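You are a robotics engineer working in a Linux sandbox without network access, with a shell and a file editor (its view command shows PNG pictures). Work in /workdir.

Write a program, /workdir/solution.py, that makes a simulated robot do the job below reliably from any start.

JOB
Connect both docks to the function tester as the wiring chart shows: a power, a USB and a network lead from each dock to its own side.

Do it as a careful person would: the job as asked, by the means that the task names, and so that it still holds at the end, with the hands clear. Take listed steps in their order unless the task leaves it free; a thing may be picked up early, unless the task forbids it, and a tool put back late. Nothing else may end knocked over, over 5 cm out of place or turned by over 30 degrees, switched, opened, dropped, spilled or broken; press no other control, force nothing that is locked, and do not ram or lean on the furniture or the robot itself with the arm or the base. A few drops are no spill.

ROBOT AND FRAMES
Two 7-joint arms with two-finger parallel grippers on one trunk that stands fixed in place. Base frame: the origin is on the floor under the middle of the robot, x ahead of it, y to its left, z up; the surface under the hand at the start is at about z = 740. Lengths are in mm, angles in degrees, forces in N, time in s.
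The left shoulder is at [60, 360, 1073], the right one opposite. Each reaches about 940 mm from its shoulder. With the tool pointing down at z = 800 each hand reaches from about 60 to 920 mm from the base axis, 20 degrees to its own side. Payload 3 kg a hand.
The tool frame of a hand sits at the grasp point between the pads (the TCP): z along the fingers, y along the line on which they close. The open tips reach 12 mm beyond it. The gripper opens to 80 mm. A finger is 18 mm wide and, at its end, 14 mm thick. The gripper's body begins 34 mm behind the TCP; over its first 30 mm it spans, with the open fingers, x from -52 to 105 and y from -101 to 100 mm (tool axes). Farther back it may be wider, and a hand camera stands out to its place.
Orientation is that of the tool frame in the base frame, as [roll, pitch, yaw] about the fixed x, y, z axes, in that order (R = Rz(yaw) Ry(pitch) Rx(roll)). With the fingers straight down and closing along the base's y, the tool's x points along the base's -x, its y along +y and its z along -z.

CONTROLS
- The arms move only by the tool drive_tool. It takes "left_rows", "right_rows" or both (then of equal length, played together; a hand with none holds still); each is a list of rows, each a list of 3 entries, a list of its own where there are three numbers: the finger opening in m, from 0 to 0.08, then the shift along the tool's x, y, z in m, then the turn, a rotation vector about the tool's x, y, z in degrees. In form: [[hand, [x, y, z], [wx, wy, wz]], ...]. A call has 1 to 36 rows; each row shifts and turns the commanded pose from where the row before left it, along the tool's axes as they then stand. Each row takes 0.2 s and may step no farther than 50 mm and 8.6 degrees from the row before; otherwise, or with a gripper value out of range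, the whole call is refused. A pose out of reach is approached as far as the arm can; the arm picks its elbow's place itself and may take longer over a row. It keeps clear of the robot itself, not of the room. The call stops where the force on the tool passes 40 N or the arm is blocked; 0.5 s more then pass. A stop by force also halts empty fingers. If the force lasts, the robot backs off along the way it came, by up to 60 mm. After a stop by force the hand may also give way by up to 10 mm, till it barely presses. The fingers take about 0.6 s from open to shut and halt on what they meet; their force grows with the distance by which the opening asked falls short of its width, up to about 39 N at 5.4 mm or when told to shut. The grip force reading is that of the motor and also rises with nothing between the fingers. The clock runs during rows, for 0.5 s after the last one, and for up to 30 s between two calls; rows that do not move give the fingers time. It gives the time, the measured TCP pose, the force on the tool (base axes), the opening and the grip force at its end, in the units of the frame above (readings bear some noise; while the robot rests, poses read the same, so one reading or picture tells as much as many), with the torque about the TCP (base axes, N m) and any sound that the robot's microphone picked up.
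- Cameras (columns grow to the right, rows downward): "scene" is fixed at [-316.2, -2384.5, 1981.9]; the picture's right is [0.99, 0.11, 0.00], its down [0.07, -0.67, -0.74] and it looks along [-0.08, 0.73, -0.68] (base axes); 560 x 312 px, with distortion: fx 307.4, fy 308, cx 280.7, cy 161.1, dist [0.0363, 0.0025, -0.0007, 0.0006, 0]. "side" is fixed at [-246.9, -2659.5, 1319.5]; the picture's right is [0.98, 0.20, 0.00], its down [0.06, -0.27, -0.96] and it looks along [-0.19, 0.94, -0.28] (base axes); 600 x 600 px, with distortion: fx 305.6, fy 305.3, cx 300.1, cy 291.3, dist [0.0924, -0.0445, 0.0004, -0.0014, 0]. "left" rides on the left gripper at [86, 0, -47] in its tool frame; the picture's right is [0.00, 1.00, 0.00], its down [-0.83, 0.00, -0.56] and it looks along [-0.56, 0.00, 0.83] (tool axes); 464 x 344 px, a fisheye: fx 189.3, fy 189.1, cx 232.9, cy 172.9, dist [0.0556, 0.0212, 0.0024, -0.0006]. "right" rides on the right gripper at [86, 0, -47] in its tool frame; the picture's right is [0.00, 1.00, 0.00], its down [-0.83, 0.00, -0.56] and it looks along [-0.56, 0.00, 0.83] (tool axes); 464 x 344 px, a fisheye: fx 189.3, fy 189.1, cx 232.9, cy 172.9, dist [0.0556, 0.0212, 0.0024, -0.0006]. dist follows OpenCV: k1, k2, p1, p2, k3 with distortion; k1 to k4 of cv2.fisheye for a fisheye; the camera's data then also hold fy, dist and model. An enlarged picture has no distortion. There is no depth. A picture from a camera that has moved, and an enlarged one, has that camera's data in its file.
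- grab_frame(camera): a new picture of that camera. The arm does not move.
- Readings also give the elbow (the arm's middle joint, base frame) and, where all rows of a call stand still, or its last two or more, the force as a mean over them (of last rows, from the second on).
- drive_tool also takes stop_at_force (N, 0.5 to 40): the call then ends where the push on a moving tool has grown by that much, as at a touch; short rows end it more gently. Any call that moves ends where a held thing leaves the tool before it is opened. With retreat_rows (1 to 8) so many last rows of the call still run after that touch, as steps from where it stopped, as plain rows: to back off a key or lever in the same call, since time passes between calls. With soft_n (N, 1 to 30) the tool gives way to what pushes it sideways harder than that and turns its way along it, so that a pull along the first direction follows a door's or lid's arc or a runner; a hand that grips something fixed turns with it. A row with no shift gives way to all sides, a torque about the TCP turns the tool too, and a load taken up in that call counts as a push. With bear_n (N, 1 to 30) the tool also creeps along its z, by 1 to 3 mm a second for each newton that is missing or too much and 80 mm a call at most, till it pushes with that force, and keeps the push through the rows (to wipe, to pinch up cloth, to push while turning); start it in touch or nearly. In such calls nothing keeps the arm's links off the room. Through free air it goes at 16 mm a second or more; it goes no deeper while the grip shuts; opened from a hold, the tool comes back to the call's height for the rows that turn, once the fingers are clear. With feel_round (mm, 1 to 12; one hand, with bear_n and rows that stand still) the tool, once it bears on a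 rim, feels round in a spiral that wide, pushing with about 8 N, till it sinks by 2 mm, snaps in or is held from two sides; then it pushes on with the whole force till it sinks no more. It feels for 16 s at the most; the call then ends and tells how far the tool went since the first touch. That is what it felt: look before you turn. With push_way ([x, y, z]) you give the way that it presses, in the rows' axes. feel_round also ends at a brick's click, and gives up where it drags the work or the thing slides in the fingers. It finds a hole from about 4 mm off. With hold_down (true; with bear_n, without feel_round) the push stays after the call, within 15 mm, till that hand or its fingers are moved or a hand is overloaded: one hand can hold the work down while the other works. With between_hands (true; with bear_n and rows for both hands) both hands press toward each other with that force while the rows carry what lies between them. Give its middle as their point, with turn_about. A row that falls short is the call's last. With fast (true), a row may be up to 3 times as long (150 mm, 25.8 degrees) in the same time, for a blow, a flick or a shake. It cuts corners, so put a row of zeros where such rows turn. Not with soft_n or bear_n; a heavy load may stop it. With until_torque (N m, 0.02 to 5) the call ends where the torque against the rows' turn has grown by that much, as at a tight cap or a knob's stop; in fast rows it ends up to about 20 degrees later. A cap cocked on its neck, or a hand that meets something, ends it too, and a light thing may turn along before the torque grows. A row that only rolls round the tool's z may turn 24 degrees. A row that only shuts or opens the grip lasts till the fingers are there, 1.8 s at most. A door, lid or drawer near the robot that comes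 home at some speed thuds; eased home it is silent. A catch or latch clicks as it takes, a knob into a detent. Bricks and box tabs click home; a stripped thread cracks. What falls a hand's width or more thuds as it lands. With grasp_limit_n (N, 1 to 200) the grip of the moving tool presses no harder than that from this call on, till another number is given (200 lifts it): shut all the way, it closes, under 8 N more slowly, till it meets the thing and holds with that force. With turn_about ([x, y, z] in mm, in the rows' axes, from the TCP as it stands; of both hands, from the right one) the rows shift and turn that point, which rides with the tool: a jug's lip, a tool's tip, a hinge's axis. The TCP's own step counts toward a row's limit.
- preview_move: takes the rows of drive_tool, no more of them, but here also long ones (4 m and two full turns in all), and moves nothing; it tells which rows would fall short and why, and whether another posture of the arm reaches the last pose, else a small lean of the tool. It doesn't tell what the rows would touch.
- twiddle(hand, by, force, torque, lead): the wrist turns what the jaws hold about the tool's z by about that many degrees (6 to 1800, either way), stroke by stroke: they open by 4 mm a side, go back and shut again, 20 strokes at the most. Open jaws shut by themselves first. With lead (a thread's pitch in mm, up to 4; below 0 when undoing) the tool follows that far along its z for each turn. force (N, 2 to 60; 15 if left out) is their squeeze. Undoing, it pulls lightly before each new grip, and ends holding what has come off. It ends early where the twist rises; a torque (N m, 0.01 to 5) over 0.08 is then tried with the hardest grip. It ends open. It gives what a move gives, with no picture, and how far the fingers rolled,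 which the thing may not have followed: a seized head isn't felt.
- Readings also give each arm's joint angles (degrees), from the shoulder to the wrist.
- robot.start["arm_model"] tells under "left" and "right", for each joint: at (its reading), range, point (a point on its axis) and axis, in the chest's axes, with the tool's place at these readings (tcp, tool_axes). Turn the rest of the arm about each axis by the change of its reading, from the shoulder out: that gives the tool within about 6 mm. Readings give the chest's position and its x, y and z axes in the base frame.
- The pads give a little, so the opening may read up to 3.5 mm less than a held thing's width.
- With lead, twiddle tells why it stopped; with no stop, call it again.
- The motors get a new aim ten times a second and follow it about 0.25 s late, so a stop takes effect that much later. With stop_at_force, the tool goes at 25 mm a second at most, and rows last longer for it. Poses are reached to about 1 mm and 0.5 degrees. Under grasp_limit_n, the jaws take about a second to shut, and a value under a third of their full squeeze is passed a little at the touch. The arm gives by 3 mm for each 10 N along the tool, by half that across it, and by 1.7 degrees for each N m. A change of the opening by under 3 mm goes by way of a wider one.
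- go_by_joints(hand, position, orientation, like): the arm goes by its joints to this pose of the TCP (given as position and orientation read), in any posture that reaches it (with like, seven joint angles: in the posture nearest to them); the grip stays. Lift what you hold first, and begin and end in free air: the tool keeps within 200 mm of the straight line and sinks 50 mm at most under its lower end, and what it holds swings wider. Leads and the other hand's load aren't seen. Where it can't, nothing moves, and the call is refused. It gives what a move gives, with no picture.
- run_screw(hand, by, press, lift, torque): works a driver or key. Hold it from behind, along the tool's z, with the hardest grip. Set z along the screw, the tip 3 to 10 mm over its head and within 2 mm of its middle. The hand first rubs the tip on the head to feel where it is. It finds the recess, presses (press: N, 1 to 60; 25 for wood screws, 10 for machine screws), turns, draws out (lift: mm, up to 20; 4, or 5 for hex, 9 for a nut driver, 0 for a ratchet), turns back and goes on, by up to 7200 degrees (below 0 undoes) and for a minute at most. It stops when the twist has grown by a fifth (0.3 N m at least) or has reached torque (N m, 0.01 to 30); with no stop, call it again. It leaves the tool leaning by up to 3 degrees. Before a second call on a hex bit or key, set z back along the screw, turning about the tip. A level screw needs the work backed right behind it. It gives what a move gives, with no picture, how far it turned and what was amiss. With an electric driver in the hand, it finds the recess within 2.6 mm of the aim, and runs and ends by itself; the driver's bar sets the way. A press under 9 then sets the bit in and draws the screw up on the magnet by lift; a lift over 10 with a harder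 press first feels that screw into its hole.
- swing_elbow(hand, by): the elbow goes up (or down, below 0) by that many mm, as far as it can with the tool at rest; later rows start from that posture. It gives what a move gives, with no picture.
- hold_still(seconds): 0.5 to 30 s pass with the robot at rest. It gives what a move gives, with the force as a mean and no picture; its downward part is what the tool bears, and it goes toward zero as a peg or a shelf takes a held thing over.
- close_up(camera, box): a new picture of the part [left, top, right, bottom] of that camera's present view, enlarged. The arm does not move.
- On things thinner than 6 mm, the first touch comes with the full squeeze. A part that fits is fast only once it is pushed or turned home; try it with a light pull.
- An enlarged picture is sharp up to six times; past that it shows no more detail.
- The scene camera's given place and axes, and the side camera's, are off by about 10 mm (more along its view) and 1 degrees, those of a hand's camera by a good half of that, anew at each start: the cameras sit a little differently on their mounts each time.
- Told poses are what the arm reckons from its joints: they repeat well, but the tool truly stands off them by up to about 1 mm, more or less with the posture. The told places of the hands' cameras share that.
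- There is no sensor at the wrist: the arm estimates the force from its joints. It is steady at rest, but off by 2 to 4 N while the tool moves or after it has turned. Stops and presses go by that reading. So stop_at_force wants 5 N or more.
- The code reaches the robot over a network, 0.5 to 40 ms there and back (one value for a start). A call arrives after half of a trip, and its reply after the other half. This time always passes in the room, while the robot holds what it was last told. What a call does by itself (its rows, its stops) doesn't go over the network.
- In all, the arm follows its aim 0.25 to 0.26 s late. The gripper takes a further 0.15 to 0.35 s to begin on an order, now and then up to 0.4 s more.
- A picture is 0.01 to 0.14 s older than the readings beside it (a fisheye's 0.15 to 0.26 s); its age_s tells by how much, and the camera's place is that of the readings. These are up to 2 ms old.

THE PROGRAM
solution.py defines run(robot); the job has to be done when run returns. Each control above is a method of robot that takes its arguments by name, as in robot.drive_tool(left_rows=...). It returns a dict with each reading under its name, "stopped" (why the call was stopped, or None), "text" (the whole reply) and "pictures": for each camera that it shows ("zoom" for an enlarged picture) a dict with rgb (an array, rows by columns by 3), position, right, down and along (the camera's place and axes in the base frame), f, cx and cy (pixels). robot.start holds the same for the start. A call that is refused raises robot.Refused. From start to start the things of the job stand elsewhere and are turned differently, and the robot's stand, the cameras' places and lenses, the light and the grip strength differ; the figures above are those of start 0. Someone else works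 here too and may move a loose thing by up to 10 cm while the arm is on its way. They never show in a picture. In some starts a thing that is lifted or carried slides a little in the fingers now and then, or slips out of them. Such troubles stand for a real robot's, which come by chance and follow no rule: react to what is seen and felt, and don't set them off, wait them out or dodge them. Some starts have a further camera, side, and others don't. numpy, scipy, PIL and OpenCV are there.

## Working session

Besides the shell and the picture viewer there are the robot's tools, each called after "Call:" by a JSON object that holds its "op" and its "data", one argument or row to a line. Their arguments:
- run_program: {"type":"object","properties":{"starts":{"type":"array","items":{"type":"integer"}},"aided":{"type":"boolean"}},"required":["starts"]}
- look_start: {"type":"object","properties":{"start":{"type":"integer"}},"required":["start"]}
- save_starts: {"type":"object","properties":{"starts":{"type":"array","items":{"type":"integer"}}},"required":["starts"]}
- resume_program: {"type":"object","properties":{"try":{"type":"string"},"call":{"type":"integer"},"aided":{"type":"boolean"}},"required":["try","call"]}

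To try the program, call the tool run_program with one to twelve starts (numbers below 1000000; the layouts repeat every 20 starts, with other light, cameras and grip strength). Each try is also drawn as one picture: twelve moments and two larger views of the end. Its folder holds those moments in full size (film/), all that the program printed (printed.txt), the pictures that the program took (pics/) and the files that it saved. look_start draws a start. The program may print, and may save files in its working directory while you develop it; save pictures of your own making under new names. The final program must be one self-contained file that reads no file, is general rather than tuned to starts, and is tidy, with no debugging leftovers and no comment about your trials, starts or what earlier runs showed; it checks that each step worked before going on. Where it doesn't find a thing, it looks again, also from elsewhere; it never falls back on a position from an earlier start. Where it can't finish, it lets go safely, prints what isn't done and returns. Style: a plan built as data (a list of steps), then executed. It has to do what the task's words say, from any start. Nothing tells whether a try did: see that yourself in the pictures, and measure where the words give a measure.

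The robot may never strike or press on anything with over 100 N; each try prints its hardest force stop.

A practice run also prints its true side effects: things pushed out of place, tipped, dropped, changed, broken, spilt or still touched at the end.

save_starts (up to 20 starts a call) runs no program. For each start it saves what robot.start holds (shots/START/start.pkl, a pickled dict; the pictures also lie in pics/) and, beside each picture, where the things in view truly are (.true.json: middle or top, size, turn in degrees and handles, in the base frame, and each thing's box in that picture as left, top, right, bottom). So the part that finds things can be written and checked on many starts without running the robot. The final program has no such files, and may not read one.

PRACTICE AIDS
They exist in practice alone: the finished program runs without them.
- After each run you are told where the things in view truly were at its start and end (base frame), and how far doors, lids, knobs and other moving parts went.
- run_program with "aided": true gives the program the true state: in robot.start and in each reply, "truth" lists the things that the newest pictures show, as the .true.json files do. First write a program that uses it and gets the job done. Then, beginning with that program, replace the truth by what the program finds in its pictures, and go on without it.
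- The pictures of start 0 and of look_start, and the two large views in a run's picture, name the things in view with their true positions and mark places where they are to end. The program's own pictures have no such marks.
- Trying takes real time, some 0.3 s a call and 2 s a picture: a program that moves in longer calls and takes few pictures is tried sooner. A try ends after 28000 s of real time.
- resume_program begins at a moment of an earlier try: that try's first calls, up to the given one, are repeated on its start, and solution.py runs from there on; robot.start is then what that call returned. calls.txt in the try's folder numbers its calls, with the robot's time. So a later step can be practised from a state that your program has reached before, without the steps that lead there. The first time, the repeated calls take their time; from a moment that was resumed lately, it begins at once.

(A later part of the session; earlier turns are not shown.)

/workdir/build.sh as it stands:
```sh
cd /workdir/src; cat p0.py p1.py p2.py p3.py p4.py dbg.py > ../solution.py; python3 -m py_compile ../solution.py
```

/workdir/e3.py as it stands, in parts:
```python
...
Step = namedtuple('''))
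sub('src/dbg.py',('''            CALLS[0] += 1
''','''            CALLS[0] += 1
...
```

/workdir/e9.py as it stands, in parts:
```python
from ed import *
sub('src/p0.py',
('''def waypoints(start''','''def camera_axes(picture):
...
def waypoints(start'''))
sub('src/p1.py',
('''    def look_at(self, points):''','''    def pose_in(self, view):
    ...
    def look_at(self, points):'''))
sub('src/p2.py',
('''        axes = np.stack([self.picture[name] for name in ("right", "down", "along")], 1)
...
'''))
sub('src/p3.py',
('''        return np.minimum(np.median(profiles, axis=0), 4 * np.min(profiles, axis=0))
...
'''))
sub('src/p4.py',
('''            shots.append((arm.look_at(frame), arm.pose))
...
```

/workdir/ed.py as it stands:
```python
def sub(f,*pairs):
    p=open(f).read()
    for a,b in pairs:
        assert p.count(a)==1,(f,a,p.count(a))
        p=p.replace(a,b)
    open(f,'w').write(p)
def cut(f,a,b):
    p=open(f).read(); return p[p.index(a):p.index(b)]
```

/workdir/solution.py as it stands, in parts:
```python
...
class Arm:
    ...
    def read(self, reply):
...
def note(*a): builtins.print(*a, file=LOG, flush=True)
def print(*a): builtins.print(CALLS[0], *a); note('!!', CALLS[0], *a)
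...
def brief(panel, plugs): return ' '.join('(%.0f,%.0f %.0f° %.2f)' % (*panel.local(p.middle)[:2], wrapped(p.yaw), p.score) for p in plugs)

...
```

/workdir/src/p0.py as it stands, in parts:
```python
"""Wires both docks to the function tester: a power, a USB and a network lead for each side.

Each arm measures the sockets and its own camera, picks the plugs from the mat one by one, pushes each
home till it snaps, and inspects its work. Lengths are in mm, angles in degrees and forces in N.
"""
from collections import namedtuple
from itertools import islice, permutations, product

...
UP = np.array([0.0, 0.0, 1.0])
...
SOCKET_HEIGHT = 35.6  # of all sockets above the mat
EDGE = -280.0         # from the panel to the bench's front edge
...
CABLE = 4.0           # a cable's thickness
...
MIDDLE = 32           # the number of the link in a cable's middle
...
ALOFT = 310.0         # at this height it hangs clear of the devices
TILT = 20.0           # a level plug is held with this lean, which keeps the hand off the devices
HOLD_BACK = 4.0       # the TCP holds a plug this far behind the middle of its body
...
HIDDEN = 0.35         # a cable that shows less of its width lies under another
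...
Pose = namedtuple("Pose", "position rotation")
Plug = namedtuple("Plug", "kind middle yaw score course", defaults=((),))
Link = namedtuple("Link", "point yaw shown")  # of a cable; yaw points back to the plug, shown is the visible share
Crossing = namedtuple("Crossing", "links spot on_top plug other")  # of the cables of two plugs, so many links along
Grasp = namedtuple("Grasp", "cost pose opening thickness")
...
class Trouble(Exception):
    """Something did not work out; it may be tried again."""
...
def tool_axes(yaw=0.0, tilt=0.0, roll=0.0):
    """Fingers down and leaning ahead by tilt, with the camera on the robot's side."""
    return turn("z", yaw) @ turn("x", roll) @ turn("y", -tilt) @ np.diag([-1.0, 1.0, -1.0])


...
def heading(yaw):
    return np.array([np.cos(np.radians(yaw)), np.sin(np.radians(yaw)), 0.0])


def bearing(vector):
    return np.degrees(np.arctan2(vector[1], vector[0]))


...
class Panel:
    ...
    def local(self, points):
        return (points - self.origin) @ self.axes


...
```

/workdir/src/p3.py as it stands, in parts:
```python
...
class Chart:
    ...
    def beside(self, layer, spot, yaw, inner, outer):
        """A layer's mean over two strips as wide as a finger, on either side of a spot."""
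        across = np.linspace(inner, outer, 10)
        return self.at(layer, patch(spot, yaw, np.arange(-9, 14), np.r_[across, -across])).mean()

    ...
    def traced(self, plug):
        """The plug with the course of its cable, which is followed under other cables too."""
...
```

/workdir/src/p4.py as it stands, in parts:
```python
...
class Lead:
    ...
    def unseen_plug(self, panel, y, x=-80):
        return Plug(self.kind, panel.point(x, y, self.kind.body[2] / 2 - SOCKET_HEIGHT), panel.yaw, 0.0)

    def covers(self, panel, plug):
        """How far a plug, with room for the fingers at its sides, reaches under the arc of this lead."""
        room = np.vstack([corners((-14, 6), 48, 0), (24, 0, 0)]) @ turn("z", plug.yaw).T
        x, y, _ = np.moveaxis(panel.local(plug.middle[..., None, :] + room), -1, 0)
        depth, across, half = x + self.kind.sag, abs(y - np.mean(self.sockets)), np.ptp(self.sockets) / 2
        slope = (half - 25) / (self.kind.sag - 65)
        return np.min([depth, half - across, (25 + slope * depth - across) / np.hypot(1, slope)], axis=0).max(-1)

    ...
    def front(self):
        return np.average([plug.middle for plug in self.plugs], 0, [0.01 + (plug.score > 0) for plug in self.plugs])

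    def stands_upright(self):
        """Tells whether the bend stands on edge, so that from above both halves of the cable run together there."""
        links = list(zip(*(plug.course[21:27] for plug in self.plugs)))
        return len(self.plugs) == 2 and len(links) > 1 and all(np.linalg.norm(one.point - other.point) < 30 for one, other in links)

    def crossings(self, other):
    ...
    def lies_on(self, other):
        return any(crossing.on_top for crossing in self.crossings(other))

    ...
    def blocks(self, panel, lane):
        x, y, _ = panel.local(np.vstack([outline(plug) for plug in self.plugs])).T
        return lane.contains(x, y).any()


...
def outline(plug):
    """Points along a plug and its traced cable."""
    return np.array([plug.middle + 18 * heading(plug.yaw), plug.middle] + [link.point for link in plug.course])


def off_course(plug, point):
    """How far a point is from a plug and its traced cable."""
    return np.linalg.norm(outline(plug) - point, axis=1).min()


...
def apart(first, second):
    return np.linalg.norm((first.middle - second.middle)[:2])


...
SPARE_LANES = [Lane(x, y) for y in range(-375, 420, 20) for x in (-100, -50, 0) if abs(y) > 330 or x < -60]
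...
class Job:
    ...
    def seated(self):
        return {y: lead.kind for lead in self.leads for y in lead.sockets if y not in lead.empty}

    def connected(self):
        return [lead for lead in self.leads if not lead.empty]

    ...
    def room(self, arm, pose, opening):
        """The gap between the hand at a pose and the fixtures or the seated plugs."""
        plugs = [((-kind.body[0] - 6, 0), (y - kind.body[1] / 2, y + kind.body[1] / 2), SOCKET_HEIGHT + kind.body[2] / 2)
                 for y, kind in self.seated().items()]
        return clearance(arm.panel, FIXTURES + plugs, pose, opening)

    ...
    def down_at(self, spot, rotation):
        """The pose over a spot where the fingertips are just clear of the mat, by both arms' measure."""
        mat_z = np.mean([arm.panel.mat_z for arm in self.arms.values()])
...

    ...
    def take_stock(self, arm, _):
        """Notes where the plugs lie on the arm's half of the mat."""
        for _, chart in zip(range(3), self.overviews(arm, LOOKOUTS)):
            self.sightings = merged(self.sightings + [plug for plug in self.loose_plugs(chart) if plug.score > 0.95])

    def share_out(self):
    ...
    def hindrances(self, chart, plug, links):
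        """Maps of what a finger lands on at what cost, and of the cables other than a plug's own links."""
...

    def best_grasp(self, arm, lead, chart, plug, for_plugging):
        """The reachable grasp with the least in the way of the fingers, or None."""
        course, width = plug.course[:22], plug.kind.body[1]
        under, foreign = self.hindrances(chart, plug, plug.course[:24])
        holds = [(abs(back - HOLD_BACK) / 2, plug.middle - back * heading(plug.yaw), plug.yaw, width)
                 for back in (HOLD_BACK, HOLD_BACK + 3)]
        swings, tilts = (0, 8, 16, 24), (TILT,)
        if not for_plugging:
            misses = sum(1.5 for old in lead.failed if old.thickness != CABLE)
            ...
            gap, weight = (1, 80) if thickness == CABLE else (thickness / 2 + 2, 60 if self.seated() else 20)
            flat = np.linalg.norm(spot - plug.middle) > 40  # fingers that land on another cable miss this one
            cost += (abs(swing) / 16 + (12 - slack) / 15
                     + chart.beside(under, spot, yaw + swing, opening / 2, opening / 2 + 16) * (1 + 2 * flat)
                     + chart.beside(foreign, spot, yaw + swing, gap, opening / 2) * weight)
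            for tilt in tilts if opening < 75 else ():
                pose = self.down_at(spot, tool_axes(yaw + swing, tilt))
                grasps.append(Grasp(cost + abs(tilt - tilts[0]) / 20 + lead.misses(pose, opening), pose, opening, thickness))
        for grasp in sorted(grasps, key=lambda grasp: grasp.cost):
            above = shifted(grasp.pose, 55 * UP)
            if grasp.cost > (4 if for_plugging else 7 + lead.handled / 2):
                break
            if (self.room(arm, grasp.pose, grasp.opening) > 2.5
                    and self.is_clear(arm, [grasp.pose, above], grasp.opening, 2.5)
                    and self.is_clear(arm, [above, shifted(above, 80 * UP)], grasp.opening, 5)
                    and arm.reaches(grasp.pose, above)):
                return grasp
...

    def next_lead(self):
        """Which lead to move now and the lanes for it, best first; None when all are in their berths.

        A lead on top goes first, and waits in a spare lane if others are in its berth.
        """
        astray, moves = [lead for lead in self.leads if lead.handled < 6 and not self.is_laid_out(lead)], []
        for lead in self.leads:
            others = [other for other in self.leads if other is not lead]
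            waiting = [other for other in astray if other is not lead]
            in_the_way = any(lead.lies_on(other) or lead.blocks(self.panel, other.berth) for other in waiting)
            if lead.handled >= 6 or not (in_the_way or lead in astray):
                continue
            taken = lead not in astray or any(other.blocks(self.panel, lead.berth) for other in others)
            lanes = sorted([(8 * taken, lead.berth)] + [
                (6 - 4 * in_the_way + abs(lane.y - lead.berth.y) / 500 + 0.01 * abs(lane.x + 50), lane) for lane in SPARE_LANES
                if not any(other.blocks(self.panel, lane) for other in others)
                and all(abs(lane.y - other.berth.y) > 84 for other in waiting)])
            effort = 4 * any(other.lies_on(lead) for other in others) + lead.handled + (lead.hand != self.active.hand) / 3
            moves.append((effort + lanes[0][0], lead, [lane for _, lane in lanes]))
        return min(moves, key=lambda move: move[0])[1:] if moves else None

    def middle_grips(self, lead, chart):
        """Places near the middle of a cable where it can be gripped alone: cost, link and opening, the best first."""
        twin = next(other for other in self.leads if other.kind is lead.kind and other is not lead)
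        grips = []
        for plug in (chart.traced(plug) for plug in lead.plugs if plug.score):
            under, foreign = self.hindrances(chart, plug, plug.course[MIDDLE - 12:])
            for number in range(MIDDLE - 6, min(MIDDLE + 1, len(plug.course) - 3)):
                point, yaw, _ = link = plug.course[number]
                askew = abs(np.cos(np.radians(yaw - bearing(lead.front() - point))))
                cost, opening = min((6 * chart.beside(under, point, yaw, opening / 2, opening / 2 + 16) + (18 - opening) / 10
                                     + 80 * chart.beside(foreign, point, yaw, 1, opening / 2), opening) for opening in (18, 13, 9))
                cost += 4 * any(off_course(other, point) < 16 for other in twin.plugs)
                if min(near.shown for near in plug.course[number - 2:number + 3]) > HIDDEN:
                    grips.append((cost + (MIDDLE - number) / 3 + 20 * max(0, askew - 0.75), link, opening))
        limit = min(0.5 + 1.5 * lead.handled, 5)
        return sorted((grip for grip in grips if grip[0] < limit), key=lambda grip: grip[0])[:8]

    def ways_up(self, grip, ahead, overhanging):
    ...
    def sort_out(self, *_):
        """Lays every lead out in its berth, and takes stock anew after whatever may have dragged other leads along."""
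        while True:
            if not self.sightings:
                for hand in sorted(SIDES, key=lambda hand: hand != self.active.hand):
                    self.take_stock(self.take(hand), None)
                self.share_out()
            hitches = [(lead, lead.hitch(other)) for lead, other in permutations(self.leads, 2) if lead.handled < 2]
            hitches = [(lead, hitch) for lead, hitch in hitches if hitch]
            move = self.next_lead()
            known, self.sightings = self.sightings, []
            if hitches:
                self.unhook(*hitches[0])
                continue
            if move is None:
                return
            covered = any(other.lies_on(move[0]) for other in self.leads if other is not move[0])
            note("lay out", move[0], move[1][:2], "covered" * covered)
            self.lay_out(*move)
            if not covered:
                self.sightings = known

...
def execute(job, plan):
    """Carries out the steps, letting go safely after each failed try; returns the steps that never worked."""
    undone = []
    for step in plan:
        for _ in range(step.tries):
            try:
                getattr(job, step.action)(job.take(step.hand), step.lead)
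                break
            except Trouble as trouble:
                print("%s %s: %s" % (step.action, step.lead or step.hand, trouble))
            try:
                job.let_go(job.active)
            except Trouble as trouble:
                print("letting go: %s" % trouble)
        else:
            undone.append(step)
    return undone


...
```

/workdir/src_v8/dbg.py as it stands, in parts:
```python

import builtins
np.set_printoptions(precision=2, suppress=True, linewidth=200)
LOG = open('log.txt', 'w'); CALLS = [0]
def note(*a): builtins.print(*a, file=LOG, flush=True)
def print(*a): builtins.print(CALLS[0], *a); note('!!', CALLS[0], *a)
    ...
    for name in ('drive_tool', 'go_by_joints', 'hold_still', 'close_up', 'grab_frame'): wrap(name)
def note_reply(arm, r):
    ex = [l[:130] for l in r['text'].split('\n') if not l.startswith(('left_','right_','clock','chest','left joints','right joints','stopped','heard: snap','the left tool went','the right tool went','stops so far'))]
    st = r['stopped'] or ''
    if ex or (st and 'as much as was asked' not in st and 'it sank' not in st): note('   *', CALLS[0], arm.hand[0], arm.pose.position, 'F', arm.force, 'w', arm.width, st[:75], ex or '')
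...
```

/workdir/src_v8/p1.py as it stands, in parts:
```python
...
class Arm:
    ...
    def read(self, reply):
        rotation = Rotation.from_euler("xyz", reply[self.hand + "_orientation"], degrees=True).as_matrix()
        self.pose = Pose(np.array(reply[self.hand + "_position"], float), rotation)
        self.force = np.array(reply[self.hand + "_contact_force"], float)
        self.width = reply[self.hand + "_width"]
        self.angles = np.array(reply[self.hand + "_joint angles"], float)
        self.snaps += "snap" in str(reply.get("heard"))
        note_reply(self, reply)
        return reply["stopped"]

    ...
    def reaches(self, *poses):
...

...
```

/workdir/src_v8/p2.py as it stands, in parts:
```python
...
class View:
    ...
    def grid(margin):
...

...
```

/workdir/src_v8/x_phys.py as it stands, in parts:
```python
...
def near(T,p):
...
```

```bash
cd /workdir; sh build.sh; for r in 72 77 79; do echo "-- $r"; grep -v 'pic ' runs/033_start$r/log.txt | grep -B4 -A3 'slipped' | cut -c1-170; done; echo "-- 60"; grep -v 'pic ' runs/033_start60/log.txt | grep -B12 -A8 'did not snap' | cut -c1-150
```

```text
-- 72
== left power lead [104.0, 184.0] (-163,23 -6° 1.40) (-159,98 -6° 1.40)
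== left network lead [32.0, 256.0] (-148,139 12° 1.40) (-150,179 6° 1.40)
 plug (-148,140 13° 0.99) -> 32.0 0.0
  grasp: cost 0.0 open 27 yaw 13 z 1.5 width 14.0
!! 924 connect left network lead: the lead slipped from the fingers
== left network lead [32.0, 256.0] (-75,35 0° 1.40) (-144,174 42° 1.40)
 plug (-144,174 42° 0.99) -> 256.0 0.0
  grasp: cost 0.0 open 27 yaw 42 z 1.0 width 14.3
-- 77
== left USB lead [68.0, 220.0] (-155,226 -42° 1.36) (-82,322 -6° 1.33)
  move left USB lead (-157,228 -41° 0.88) by 17.0 at 4.0
  grasp: cost 0.0 open 29 yaw -41 z 1.0 width 16.1
  lay down at (-84,265 -0° 0.88)
!! 432 sort_out right: the lead slipped from the fingers
stock right power lead (-101,-114 0° 1.40) (-99,-188 0° 1.40)
stock left power lead (-72,26 0° 1.40) (-72,84 0° 1.39)
stock right USB lead (-154,-19 0° 1.40) (-156,-86 0° 1.38)
--
inspect {-104.0: np.float64(-0.5), -32.0: np.float64(-0.25), -68.0: np.float64(-0.5), -184.0: np.float64(-0.5), -256.0: np.float64(-0.5), -220.0: np.float64(-0.5)}
== left network lead [32.0, 256.0] (-158,116 -12° 1.40) (-149,168 -6° 1.40)
 plug (-149,168 -6° 0.99) -> 256.0 0.0
  grasp: cost 0.0 open 27 yaw -6 z 1.2 width 14.2
!! 788 connect left network lead: the lead slipped from the fingers
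== left network lead [32.0, 256.0] (-156,116 -12° 1.40) (-143,169 -6° 1.40)
 plug (-145,169 -10° 0.99) -> 256.0 1.0
  grasp: cost 1.0 open 30 yaw -18 z 1.1 width 14.3
-- 79
lay out left network lead [Lane(x=-100, y=154), Lane(x=-50, y=365)] 
== left network lead [32.0, 256.0] (-122,155 -18° 1.40) (-107,205 -18° 1.40)
  lift left network lead left at [-271.  229.] to Lane(x=-100, y=154)
  grasp: cost 0.9 open 18 yaw -123 z 0.6 width 1.1
!! 281 sort_out right: the lead slipped from the fingers
stock right power lead (-107,-179 -18° 1.40) (-94,-129 -24° 1.40)
stock left power lead (-57,33 0° 1.40) (-56,85 0° 1.39)
stock right USB lead (-155,-83 0° 1.38) (-159,-21 0° 1.40)
-- 60
  feel: [ 0.8 -0.5 -0.1] True [-0.2  2.1 -0.8]
  bear: [ 0.9 -0.5 -0. ] True [-16.1   3.1   3.8]
== left USB lead [68.0, 220.0] (-96,265 0° 1.35) (-94,318 0° 1.34)
 plug (-98,265 -2° 0.94) -> 68.0 0.0
  grasp: cost 0.0 open 29 yaw -2 z 0.6 width 16.1
  push: [-7.  -0.5 -1.4] False [-1.5  0.7 -0.6]
  feel: [-3.5  0.5 -9. ] False [-6.3 -8.7  3.8]
  bear: [-2.7  0.8 -9.8] False [-17.2  -7.4   4.7]
  push: [-5.2 -0.  -0.6] False [-2.2  1.3  0.6]
  feel: [-5.2 -2.7  0.7] False [-8.5 -0.5  2.9]
  bear: [-5.1 -2.6  0.2] False [-16.7   0.4   1. ]
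  lay down at (-114,243 0° 0.94)
!! 756 connect left USB lead: the plug did not snap in
== left USB lead [68.0, 220.0] (-107,246 6° 1.34) (-100,305 18° 1.34)
 plug (-110,246 7° 0.93) -> 68.0 0.0
  grasp: cost 0.0 open 29 yaw 7 z 1.4 width 16.1
  held: lift -0.2 (0.27) pitch 1.0 (0.08)
  push: [-0.9 -0.6 -0.5] False [ 3.4  0.2 -0.5]
  feel: [ 2.2 -0.6  0. ] True [-0.1  0.2  0.6]
  bear: [ 2.3 -0.6  0.1] True [-15.8   1.9   3.3]
== left USB lead [220.0] (-97,300 60° 1.34)
```

```bash
cd /workdir && cat > final.py <<'E'
"""Builds the clean solution.py from src: no debug part, no note calls."""
import re
src=''.join(open('src/%s.py'%n).read() for n in 'p0 p1 p2 p3 p4'.split())
src=''.join(l for l in src.splitlines(True) if not re.match(r'\s*note(_job|_reply)?\(',l))
assert 'note(' not in src and 'note_' not in src and 'brief(' not in src
compile(src,'solution.py','exec'); open('final_solution.py','w').write(src)
for i,l in enumerate(src.split('\n'),1):
    if len(l)>120: print(i,len(l),l.strip()[:200])
import ast,collections
tree=ast.parse(src)
names=collections.Counter(re.findall(r'[A-Za-z_]\w*',src))
print('used once:',[n for n,c in names.items() if c==1 and (re.search(r'def %s\b|^%s =|import.*\b%s\b|self\.%s\b'%(n,n,n,n),src,re.M))])
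for f in [n for n in ast.walk(tree) if isinstance(n,ast.FunctionDef)]:
    st={n.id for n in ast.walk(f) if isinstance(n,ast.Name) and isinstance(n.ctx,ast.Store)}|{a.arg for a in f.args.args}
    ld={n.id for n in ast.walk(f) if isinstance(n,ast.Name) and isinstance(n.ctx,ast.Load)}
    un=st-ld-{'_','self'}
    if un: print('unused in',f.name,un)
print(len(src.split('\n')),'lines')
E
python3 final.py
```

```text
392 122 return np.meshgrid(np.arange(-11.5 - margin, 11.51 + margin, cell), np.arange(-10 - margin, 10.01 + margin, cell))
482 127 behind_dock = (self.x > 0) & (abs(self.y + share * (eye[1] - self.y)) < 283) & (self.x + share * (eye[0] - self.x) > 0)
615 121 return chart.traced(Plug(kind, plug.middle + (*values[:2], 0), plug.yaw + values[2], np.mean(abs(result.fun) < 0.5)))
711 132 return len(self.plugs) == 2 and len(links) > 1 and all(np.linalg.norm(one.point - other.point) < 30 for one, other in links)
756 121 return apart(first, second) / 4 + min(off_course(first, outline(second)[-1]), off_course(second, outline(first)[-1]))
819 121 plugs = [((-kind.body[0] - 6, 0), (y - kind.body[1] / 2, y + kind.body[1] / 2), SOCKET_HEIGHT + kind.body[2] / 2)
861 124 last_bit = [Pose(goal + height * UP, arm.aim.rotation) for height in (*np.arange(14.5, 2, -1.5), 1.6, 1, 0.5, 0, 0)]
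949 123 """Looks over the mat till a lead's loose plugs are in sight, and notes where they lie; returns a chart of them."""
1029 128 for (cost, spot, yaw, thickness), swing, slack in product(holds, np.union1d(swings, np.negative(swings)), (12, 8, 4.5)):
1038 125 grasps.append(Grasp(cost + abs(tilt - tilts[0]) / 20 + lead.misses(pose, opening), pose, opening, thickness))
1087 122 poses = (self.down_at(middle - 10 * arm.panel.inward, tool_axes(arm.panel.yaw + swing, TILT)) for swing in (0, 8))
1094 121 x, y = (grid.ravel() for grid in np.meshgrid(wish[0] + np.arange(-120, 121, 8), wish[1] + np.arange(-96, 97, 8)))
1101 125 costs += np.maximum(0, np.linalg.norm(plug.middle - anchor) - np.linalg.norm(grid.middle - anchor, axis=1) - 15) / 20
1119 123 if self.room(arm, goal, 30) > 4 and arm.panel.local(goal.position)[0] > EDGE + 10 and arm.reaches(goal, above):
1142 121 """The nearest lane, further ahead and further out, where plugs are handy and not under the given leads' arcs."""
1144 123 return [lead.unseen_plug(self.panel, lane.y + half, lane.x + error) for half in (-38, 38) for error in (-8, 8)]
1169 123 """Tells whether a lead lies straight in its berth, and clear of the arcs of those that are connected before it."""
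1194 127 (6 - 4 * in_the_way + abs(lane.y - lead.berth.y) / 500 + 0.01 * abs(lane.x + 50), lane) for lane in SPARE_LANES
1197 122 effort = 4 * any(other.lies_on(lead) for other in others) + lead.handled + (lead.hand != self.active.hand) / 3
1210 125 cost, opening = min((6 * chart.beside(under, point, yaw, opening / 2, opening / 2 + 16) + (18 - opening) / 10
1211 131 + 80 * chart.beside(foreign, point, yaw, 1, opening / 2), opening) for opening in (18, 13, 9))
1219 122 """The ways to lift a lead by its middle till it hangs free: over its plugs, or less far so that they are dragged.
1227 122 ways = [[200 * np.sin(angle) * UP + (1 - np.cos(angle)) * share * ahead for angle in np.radians((15, 40, 65))]
1266 127 """Takes a hanging lead to the first lane that it finds free, or else to the first one; returns it and the way down."""
1280 128 """Pulls a lead by its plugs ahead and toward a lane, so that its middle comes onto the mat or out from among others."""
1422 121 """Which plug may go into which socket now, best first; a plug never passes its mate, or the cable would kink."""
used once: ['numpy', '__str__']
1557 lines
```

```bash
cd /workdir && cat > /tmp/e.py <<'E'
from ed import *
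old=cut('src/p0.py','"""Wires both','from collections')
sub('src/p0.py',(old,'''"""Wires both docks to the function tester: a power, a USB and a network lead for each side.

Each arm measures the sockets and its own camera. The leads are parted and laid out side by side in lanes.
Then each plug is picked up, pushed home till it snaps, and at last inspected from above.
Lengths are in mm, angles in degrees and forces in N.
"""
'''),
('''Crossing = namedtuple("Crossing", "links spot on_top plug other")  # of the cables of two plugs, so many links along''',
 '''Crossing = namedtuple("Crossing", "links spot on_top plug other")  # of two plugs' cables, so many links behind each'''))
sub('src/p1.py',('''        self.force = np.array(reply[self.hand + "_contact_force"], float)
''',''))
sub('src/dbg.py',("def note_reply(arm, r):\n","def note_reply(arm, r):\n    arm.force = np.array(r[arm.hand + '_contact_force'], float)\n"))
sub('src/p2.py',('''        return np.meshgrid(np.arange(-11.5 - margin, 11.51 + margin, cell), np.arange(-10 - margin, 10.01 + margin, cell))
''','''        return np.meshgrid(*(np.arange(-half - margin, half + margin + 0.01, cell) for half in (11.5, 10)))
'''))
sub('src/p3.py',
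('''        behind_dock = (self.x > 0) & (abs(self.y + share * (eye[1] - self.y)) < 283) & (self.x + share * (eye[0] - self.x) > 0)
''','''        x, y = self.x + share * (eye[0] - self.x), self.y + share * (eye[1] - self.y)
        behind_dock = (self.x > 0) & (x > 0) & (abs(y) < 283)
'''),
('''    return chart.traced(Plug(kind, plug.middle + (*values[:2], 0), plug.yaw + values[2], np.mean(abs(result.fun) < 0.5)))
''','''    score = np.mean(abs(result.fun) < 0.5)
    return chart.traced(Plug(kind, plug.middle + (*values[:2], 0), plug.yaw + values[2], score))
'''))
old=cut('src/p4.py','    def best_grasp','        for grasp in sorted(grasps')
old2=cut('src/p4.py','    def middle_grips','        limit = min(')
sub('src/p4.py',
('''        links = list(zip(*(plug.course[21:27] for plug in self.plugs)))
        return len(self.plugs) == 2 and len(links) > 1 and all(np.linalg.norm(one.point - other.point) < 30 for one, other in links)
''','''        if len(self.plugs) < 2:
            return False
        gaps = [np.linalg.norm(one.point - other.point) for one, other in zip(*(plug.course for plug in self.plugs))]
        return len(gaps) > 22 and max(gaps[21:27]) < 30
'''),
('''    return apart(first, second) / 4 + min(off_course(first, outline(second)[-1]), off_course(second, outline(first)[-1]))
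''','''    gap = min(off_course(first, outline(second)[-1]), off_course(second, outline(first)[-1]))
    return gap + apart(first, second) / 4
'''),
('''        plugs = [((-kind.body[0] - 6, 0), (y - kind.body[1] / 2, y + kind.body[1] / 2), SOCKET_HEIGHT + kind.body[2] / 2)
                 for y, kind in self.seated().items()]
''','''        plugs = [((-length - 6, 0), (y - width / 2, y + width / 2), SOCKET_HEIGHT + height / 2)
                 for y, kind in self.seated().items() for length, width, height in [kind.body]]
'''),
('''        last_bit = [Pose(goal + height * UP, arm.aim.rotation) for height in (*np.arange(14.5, 2, -1.5), 1.6, 1, 0.5, 0, 0)]
''','''        heights = (*np.arange(14.5, 2, -1.5), 1.6, 1, 0.5, 0, 0)
        last_bit = [Pose(goal + height * UP, arm.aim.rotation) for height in heights]
'''),
('''"""Looks over the mat till a lead's loose plugs are in sight, and notes where they lie; returns a chart of them."""''',
 '''"""Looks over the mat till a lead's loose plugs are in sight and notes their places; returns a chart of them."""'''),
(old,'''    def holds_for_moving(self, lead, plug):
        """Where a plug can be held to move it over the mat, on its body or its cable: cost, spot, yaw and thickness."""
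        misses = sum(1.5 for old in lead.failed if old.thickness != CABLE)
        holds = [(misses + extra, plug.middle - HOLD_BACK * heading(plug.yaw), plug.yaw + 180 * extra,
                  plug.kind.body[1]) for extra in (0, 1)]
        on_top = all(link.shown > HIDDEN for link in plug.course[:22])
        for number, (point, yaw, _) in list(enumerate(plug.course))[2:22:2]:
            in_arc = any(arc.covers(self.panel, Plug(plug.kind, point, yaw, 0)) > 0 for arc in self.connected())
            if on_top or not in_arc:
                holds.append((2 + number / 8 + in_arc, point, yaw, CABLE))
        return holds

    def best_grasp(self, arm, lead, chart, plug, for_plugging):
        """The reachable grasp with the least in the way of the fingers, or None."""
        under, foreign = self.hindrances(chart, plug, plug.course[:24])
        if for_plugging:
            holds = [(extra / 2, plug.middle - (HOLD_BACK + extra) * heading(plug.yaw), plug.yaw, plug.kind.body[1])
                     for extra in (0, 3)]
            swings, tilts = range(-24, 25, 8), (TILT,)
        else:
            holds, swings, tilts = self.holds_for_moving(lead, plug), range(-60, 61, 12), (0, 20, -12, -24)
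        grasps = []
        for (cost, spot, yaw, thickness), swing, slack in product(holds, swings, (12, 8, 4.5)):
            opening = slack + (thickness + 18 * np.sin(np.radians(abs(swing)))) / np.cos(np.radians(swing))
            gap, weight = (1, 80) if thickness == CABLE else (thickness / 2 + 2, 60 if self.seated() else 20)
            flat = np.linalg.norm(spot - plug.middle) > 40  # fingers that land on another cable miss this one
            cost += (abs(swing) / 16 + (12 - slack) / 15
                     + chart.beside(under, spot, yaw + swing, opening / 2, opening / 2 + 16) * (1 + 2 * flat)
                     + chart.beside(foreign, spot, yaw + swing, gap, opening / 2) * weight)
            for tilt in tilts if opening < 75 else ():
                pose = self.down_at(spot, tool_axes(yaw + swing, tilt))
                extra = abs(tilt - tilts[0]) / 20 + lead.misses(pose, opening)
                grasps.append(Grasp(cost + extra, pose, opening, thickness))
'''),
('''        poses = (self.down_at(middle - 10 * arm.panel.inward, tool_axes(arm.panel.yaw + swing, TILT)) for swing in (0, 8))
''','''        spot = middle - 10 * arm.panel.inward
        poses = (self.down_at(spot, tool_axes(arm.panel.yaw + swing, TILT)) for swing in (0, 8))
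'''),
('''        x, y = (grid.ravel() for grid in np.meshgrid(wish[0] + np.arange(-120, 121, 8), wish[1] + np.arange(-96, 97, 8)))
''','''        x, y = map(np.ravel, np.meshgrid(wish[0] + np.arange(-120, 121, 8), wish[1] + np.arange(-96, 97, 8)))
'''),
('''        costs += np.maximum(0, np.linalg.norm(plug.middle - anchor) - np.linalg.norm(grid.middle - anchor, axis=1) - 15) / 20
''','''        pushed = np.linalg.norm(plug.middle - anchor) - np.linalg.norm(grid.middle - anchor, axis=1)
        costs += np.maximum(0, pushed - 15) / 20
'''),
('''            if self.room(arm, goal, 30) > 4 and arm.panel.local(goal.position)[0] > EDGE + 10 and arm.reaches(goal, above):
''','''            on_bench = arm.panel.local(goal.position)[0] > EDGE + 10
            if on_bench and self.room(arm, goal, 30) > 4 and arm.reaches(goal, above):
'''),
('''"""The nearest lane, further ahead and further out, where plugs are handy and not under the given leads' arcs."""''',
 '''"""The nearest lane, further ahead or out, where plugs are handy and not under the given leads' arcs."""'''),
('''            return [lead.unseen_plug(self.panel, lane.y + half, lane.x + error) for half in (-38, 38) for error in (-8, 8)]
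''','''            return [lead.unseen_plug(self.panel, lane.y + half, lane.x + error)
                    for half in (-38, 38) for error in (-8, 8)]
'''),
('''"""Tells whether a lead lies straight in its berth, and clear of the arcs of those that are connected before it."""''',
 '''"""Tells whether a lead lies straight in its berth, clear of the arcs of those that are connected earlier."""'''),
('''            lanes = sorted([(8 * taken, lead.berth)] + [
                (6 - 4 * in_the_way + abs(lane.y - lead.berth.y) / 500 + 0.01 * abs(lane.x + 50), lane) for lane in SPARE_LANES
                if not any(other.blocks(self.panel, lane) for other in others)
                and all(abs(lane.y - other.berth.y) > 84 for other in waiting)])
            effort = 4 * any(other.lies_on(lead) for other in others) + lead.handled + (lead.hand != self.active.hand) / 3
''','''            spares = [lane for lane in SPARE_LANES if not any(other.blocks(self.panel, lane) for other in others)
                      and all(abs(lane.y - other.berth.y) > 84 for other in waiting)]
            lanes = sorted([(8 * taken, lead.berth)] + [
                (6 - 4 * in_the_way + abs(lane.y - lead.berth.y) / 500 + abs(lane.x + 50) / 100, lane)
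                for lane in spares])
            effort = 4 * self.is_covered(lead) + lead.handled + (lead.hand != self.active.hand) / 3
'''),
('''    def next_lead(self):''','''    def is_covered(self, lead):
        return any(other.lies_on(lead) for other in self.leads if other is not lead)

    def next_lead(self):'''),
('''            covered = any(other.lies_on(move[0]) for other in self.leads if other is not move[0])
''','''            covered = self.is_covered(move[0])
'''),
(old2,'''    def middle_grips(self, lead, chart):
        """Places near the middle of a cable where it can be gripped alone: cost, link and opening, the best first."""
        twin = next(other for other in self.leads if other.kind is lead.kind and other is not lead)
        grips = []
        for plug in (chart.traced(plug) for plug in lead.plugs if plug.score):
            under, foreign = self.hindrances(chart, plug, plug.course[MIDDLE - 12:])
            for number in range(MIDDLE - 6, min(MIDDLE + 1, len(plug.course) - 3)):
                point, yaw, _ = link = plug.course[number]
                cost, opening = min((6 * chart.beside(under, point, yaw, opening / 2, opening / 2 + 16)
                                     + 80 * chart.beside(foreign, point, yaw, 1, opening / 2)
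                                     + (18 - opening) / 10, opening) for opening in (18, 13, 9))
                askew = abs(np.cos(np.radians(yaw - bearing(lead.front() - point))))
                cost += (MIDDLE - number) / 3 + 20 * max(0, askew - 0.75)
                cost += 4 * any(off_course(other, point) < 16 for other in twin.plugs)
                if min(near.shown for near in plug.course[number - 2:number + 3]) > HIDDEN:
                    grips.append((cost, link, opening))
'''),
('''"""The ways to lift a lead by its middle till it hangs free: over its plugs, or less far so that they are dragged.''',
 '''"""The ways to lift a lead by its middle till it hangs free: over its plugs, or else dragging them.'''),
('''            ways = [[200 * np.sin(angle) * UP + (1 - np.cos(angle)) * share * ahead for angle in np.radians((15, 40, 65))]
                    + [share * ahead + ALOFT * UP] for share in (1.0, 0.3)]
''','''            arc = [(1 - np.cos(angle), 200 * np.sin(angle)) for angle in np.radians((15, 40, 65))] + [(1.0, ALOFT)]
            ways = [[reach * share * ahead + height * UP for share, height in arc] for reach in (1.0, 0.3)]
'''),
('''"""Takes a hanging lead to the first lane that it finds free, or else to the first one; returns it and the way down."""''',
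 '''"""Takes a hanging lead from lane to lane till one is free; returns it, or else the first, and the way down."""'''),
('''"""Pulls a lead by its plugs ahead and toward a lane, so that its middle comes onto the mat or out from among others."""''',
 '''"""Pulls a lead by its plugs ahead and toward a lane, so that its middle comes to lie free on the mat."""'''),
('''"""Which plug may go into which socket now, best first; a plug never passes its mate, or the cable would kink."""''',
 '''"""Which plug may go into which socket now, best first; a plug that passed its mate would kink the cable."""'''),
('''        """Notes where the plugs lie on the arm's half of the mat."""
''','''        """Notes where the plugs lie on the arm's half of the mat."""
        if arm.panel is None:
            raise Trouble("the sockets have not been measured")
'''),
('''            except Trouble as trouble:
                print("%s %s: %s" % (step.action, step.lead or step.hand, trouble))
''','''            except Exception as trouble:  # whatever went wrong, the hand lets go safely
                note("".join(traceback.format_exception(trouble)) * (not isinstance(trouble, Trouble)), end="")
                print("%s %s: %s" % (step.action, step.lead or step.hand, trouble))
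'''),
)
sub('src/dbg.py',('import builtins','import builtins, traceback'),('def note(*a): builtins.print(*a, file=LOG, flush=True)','def note(*a, **k): builtins.print(*a, file=LOG, flush=True, **k)'))
E
PYTHONPATH=. python3 /tmp/e.py; python3 final.py; sh build.sh; python3 --version; sed -n '/    def sort_out/,/# ---/p' src/p4.py; sed -n '/    def lay_out/,/    def sort_out/p' src/p4.py
```

```text
used once: ['numpy', '__str__']
1582 lines
Python 3.13.15
    def sort_out(self, *_):
        """Lays every lead out in its berth, and takes stock anew after whatever may have dragged other leads along."""
        while True:
            if not self.sightings:
                for hand in sorted(SIDES, key=lambda hand: hand != self.active.hand):
                    self.take_stock(self.take(hand), None)
                self.share_out()
            hitches = [(lead, lead.hitch(other)) for lead, other in permutations(self.leads, 2) if lead.handled < 2]
            hitches = [(lead, hitch) for lead, hitch in hitches if hitch]
            move = self.next_lead()
            known, self.sightings = self.sightings, []
            if hitches:
                self.unhook(*hitches[0])
                continue
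            if move is None:
                return
            covered = self.is_covered(move[0])
            note("lay out", move[0], move[1][:2], "covered" * covered)
            self.lay_out(*move)
            if not covered:
                self.sightings = known

    # ------------------------------------------------------------ plugging in
    def lay_out(self, lead, lanes):
        """Moves a lead into one of the lanes, or at least nearer to being lifted."""
        lead.handled += 1
        chart = self.look_for(lead)
        if lead.stands_upright():
            chart = self.topple(lead)
        lifts = list(islice(self.lifts(lead, self.middle_grips(lead, chart), lead.front(), not lead.is_seen()), 24))
        lane, lift = next(((lane, lift) for lane in lanes[:16] if lifts and self.is_usable(lead, lane)
                           for lift in lifts if self.way_down(lift, lane)), (None, None))
        if lift is None:
            return self.draw_forward(self.active, lead, lanes[0])
        arm = self.take(lift.arm.hand)
        note("  lift", lead, arm.hand, "at", arm.panel.local(lift.grasp.pose.position)[:2].round(), "to", lane)
        self.seize(arm, lead, lift.grasp)
        if arm.slide(lift.way[0].position, step=5, stop_at_force=10):
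            raise Trouble("the lead is caught" if arm.is_loaded() else "the lead slipped from the fingers")
        arm.travel(*lift.way[1:])
        lane, way = self.seek_lane(lead, lift, lanes[lanes.index(lane):])
        arm.travel(*way)
        if not arm.is_loaded():
            raise Trouble("the lead slipped from the fingers")
        lead.plugs = [lead.unseen_plug(self.panel, lane.y + half, lane.x) for half in (-SPAN / 2, SPAN / 2)]
        lead.failed.clear()
        self.let_go(arm)
        self.look_for(lead)

    def sort_out(self, *_):
```

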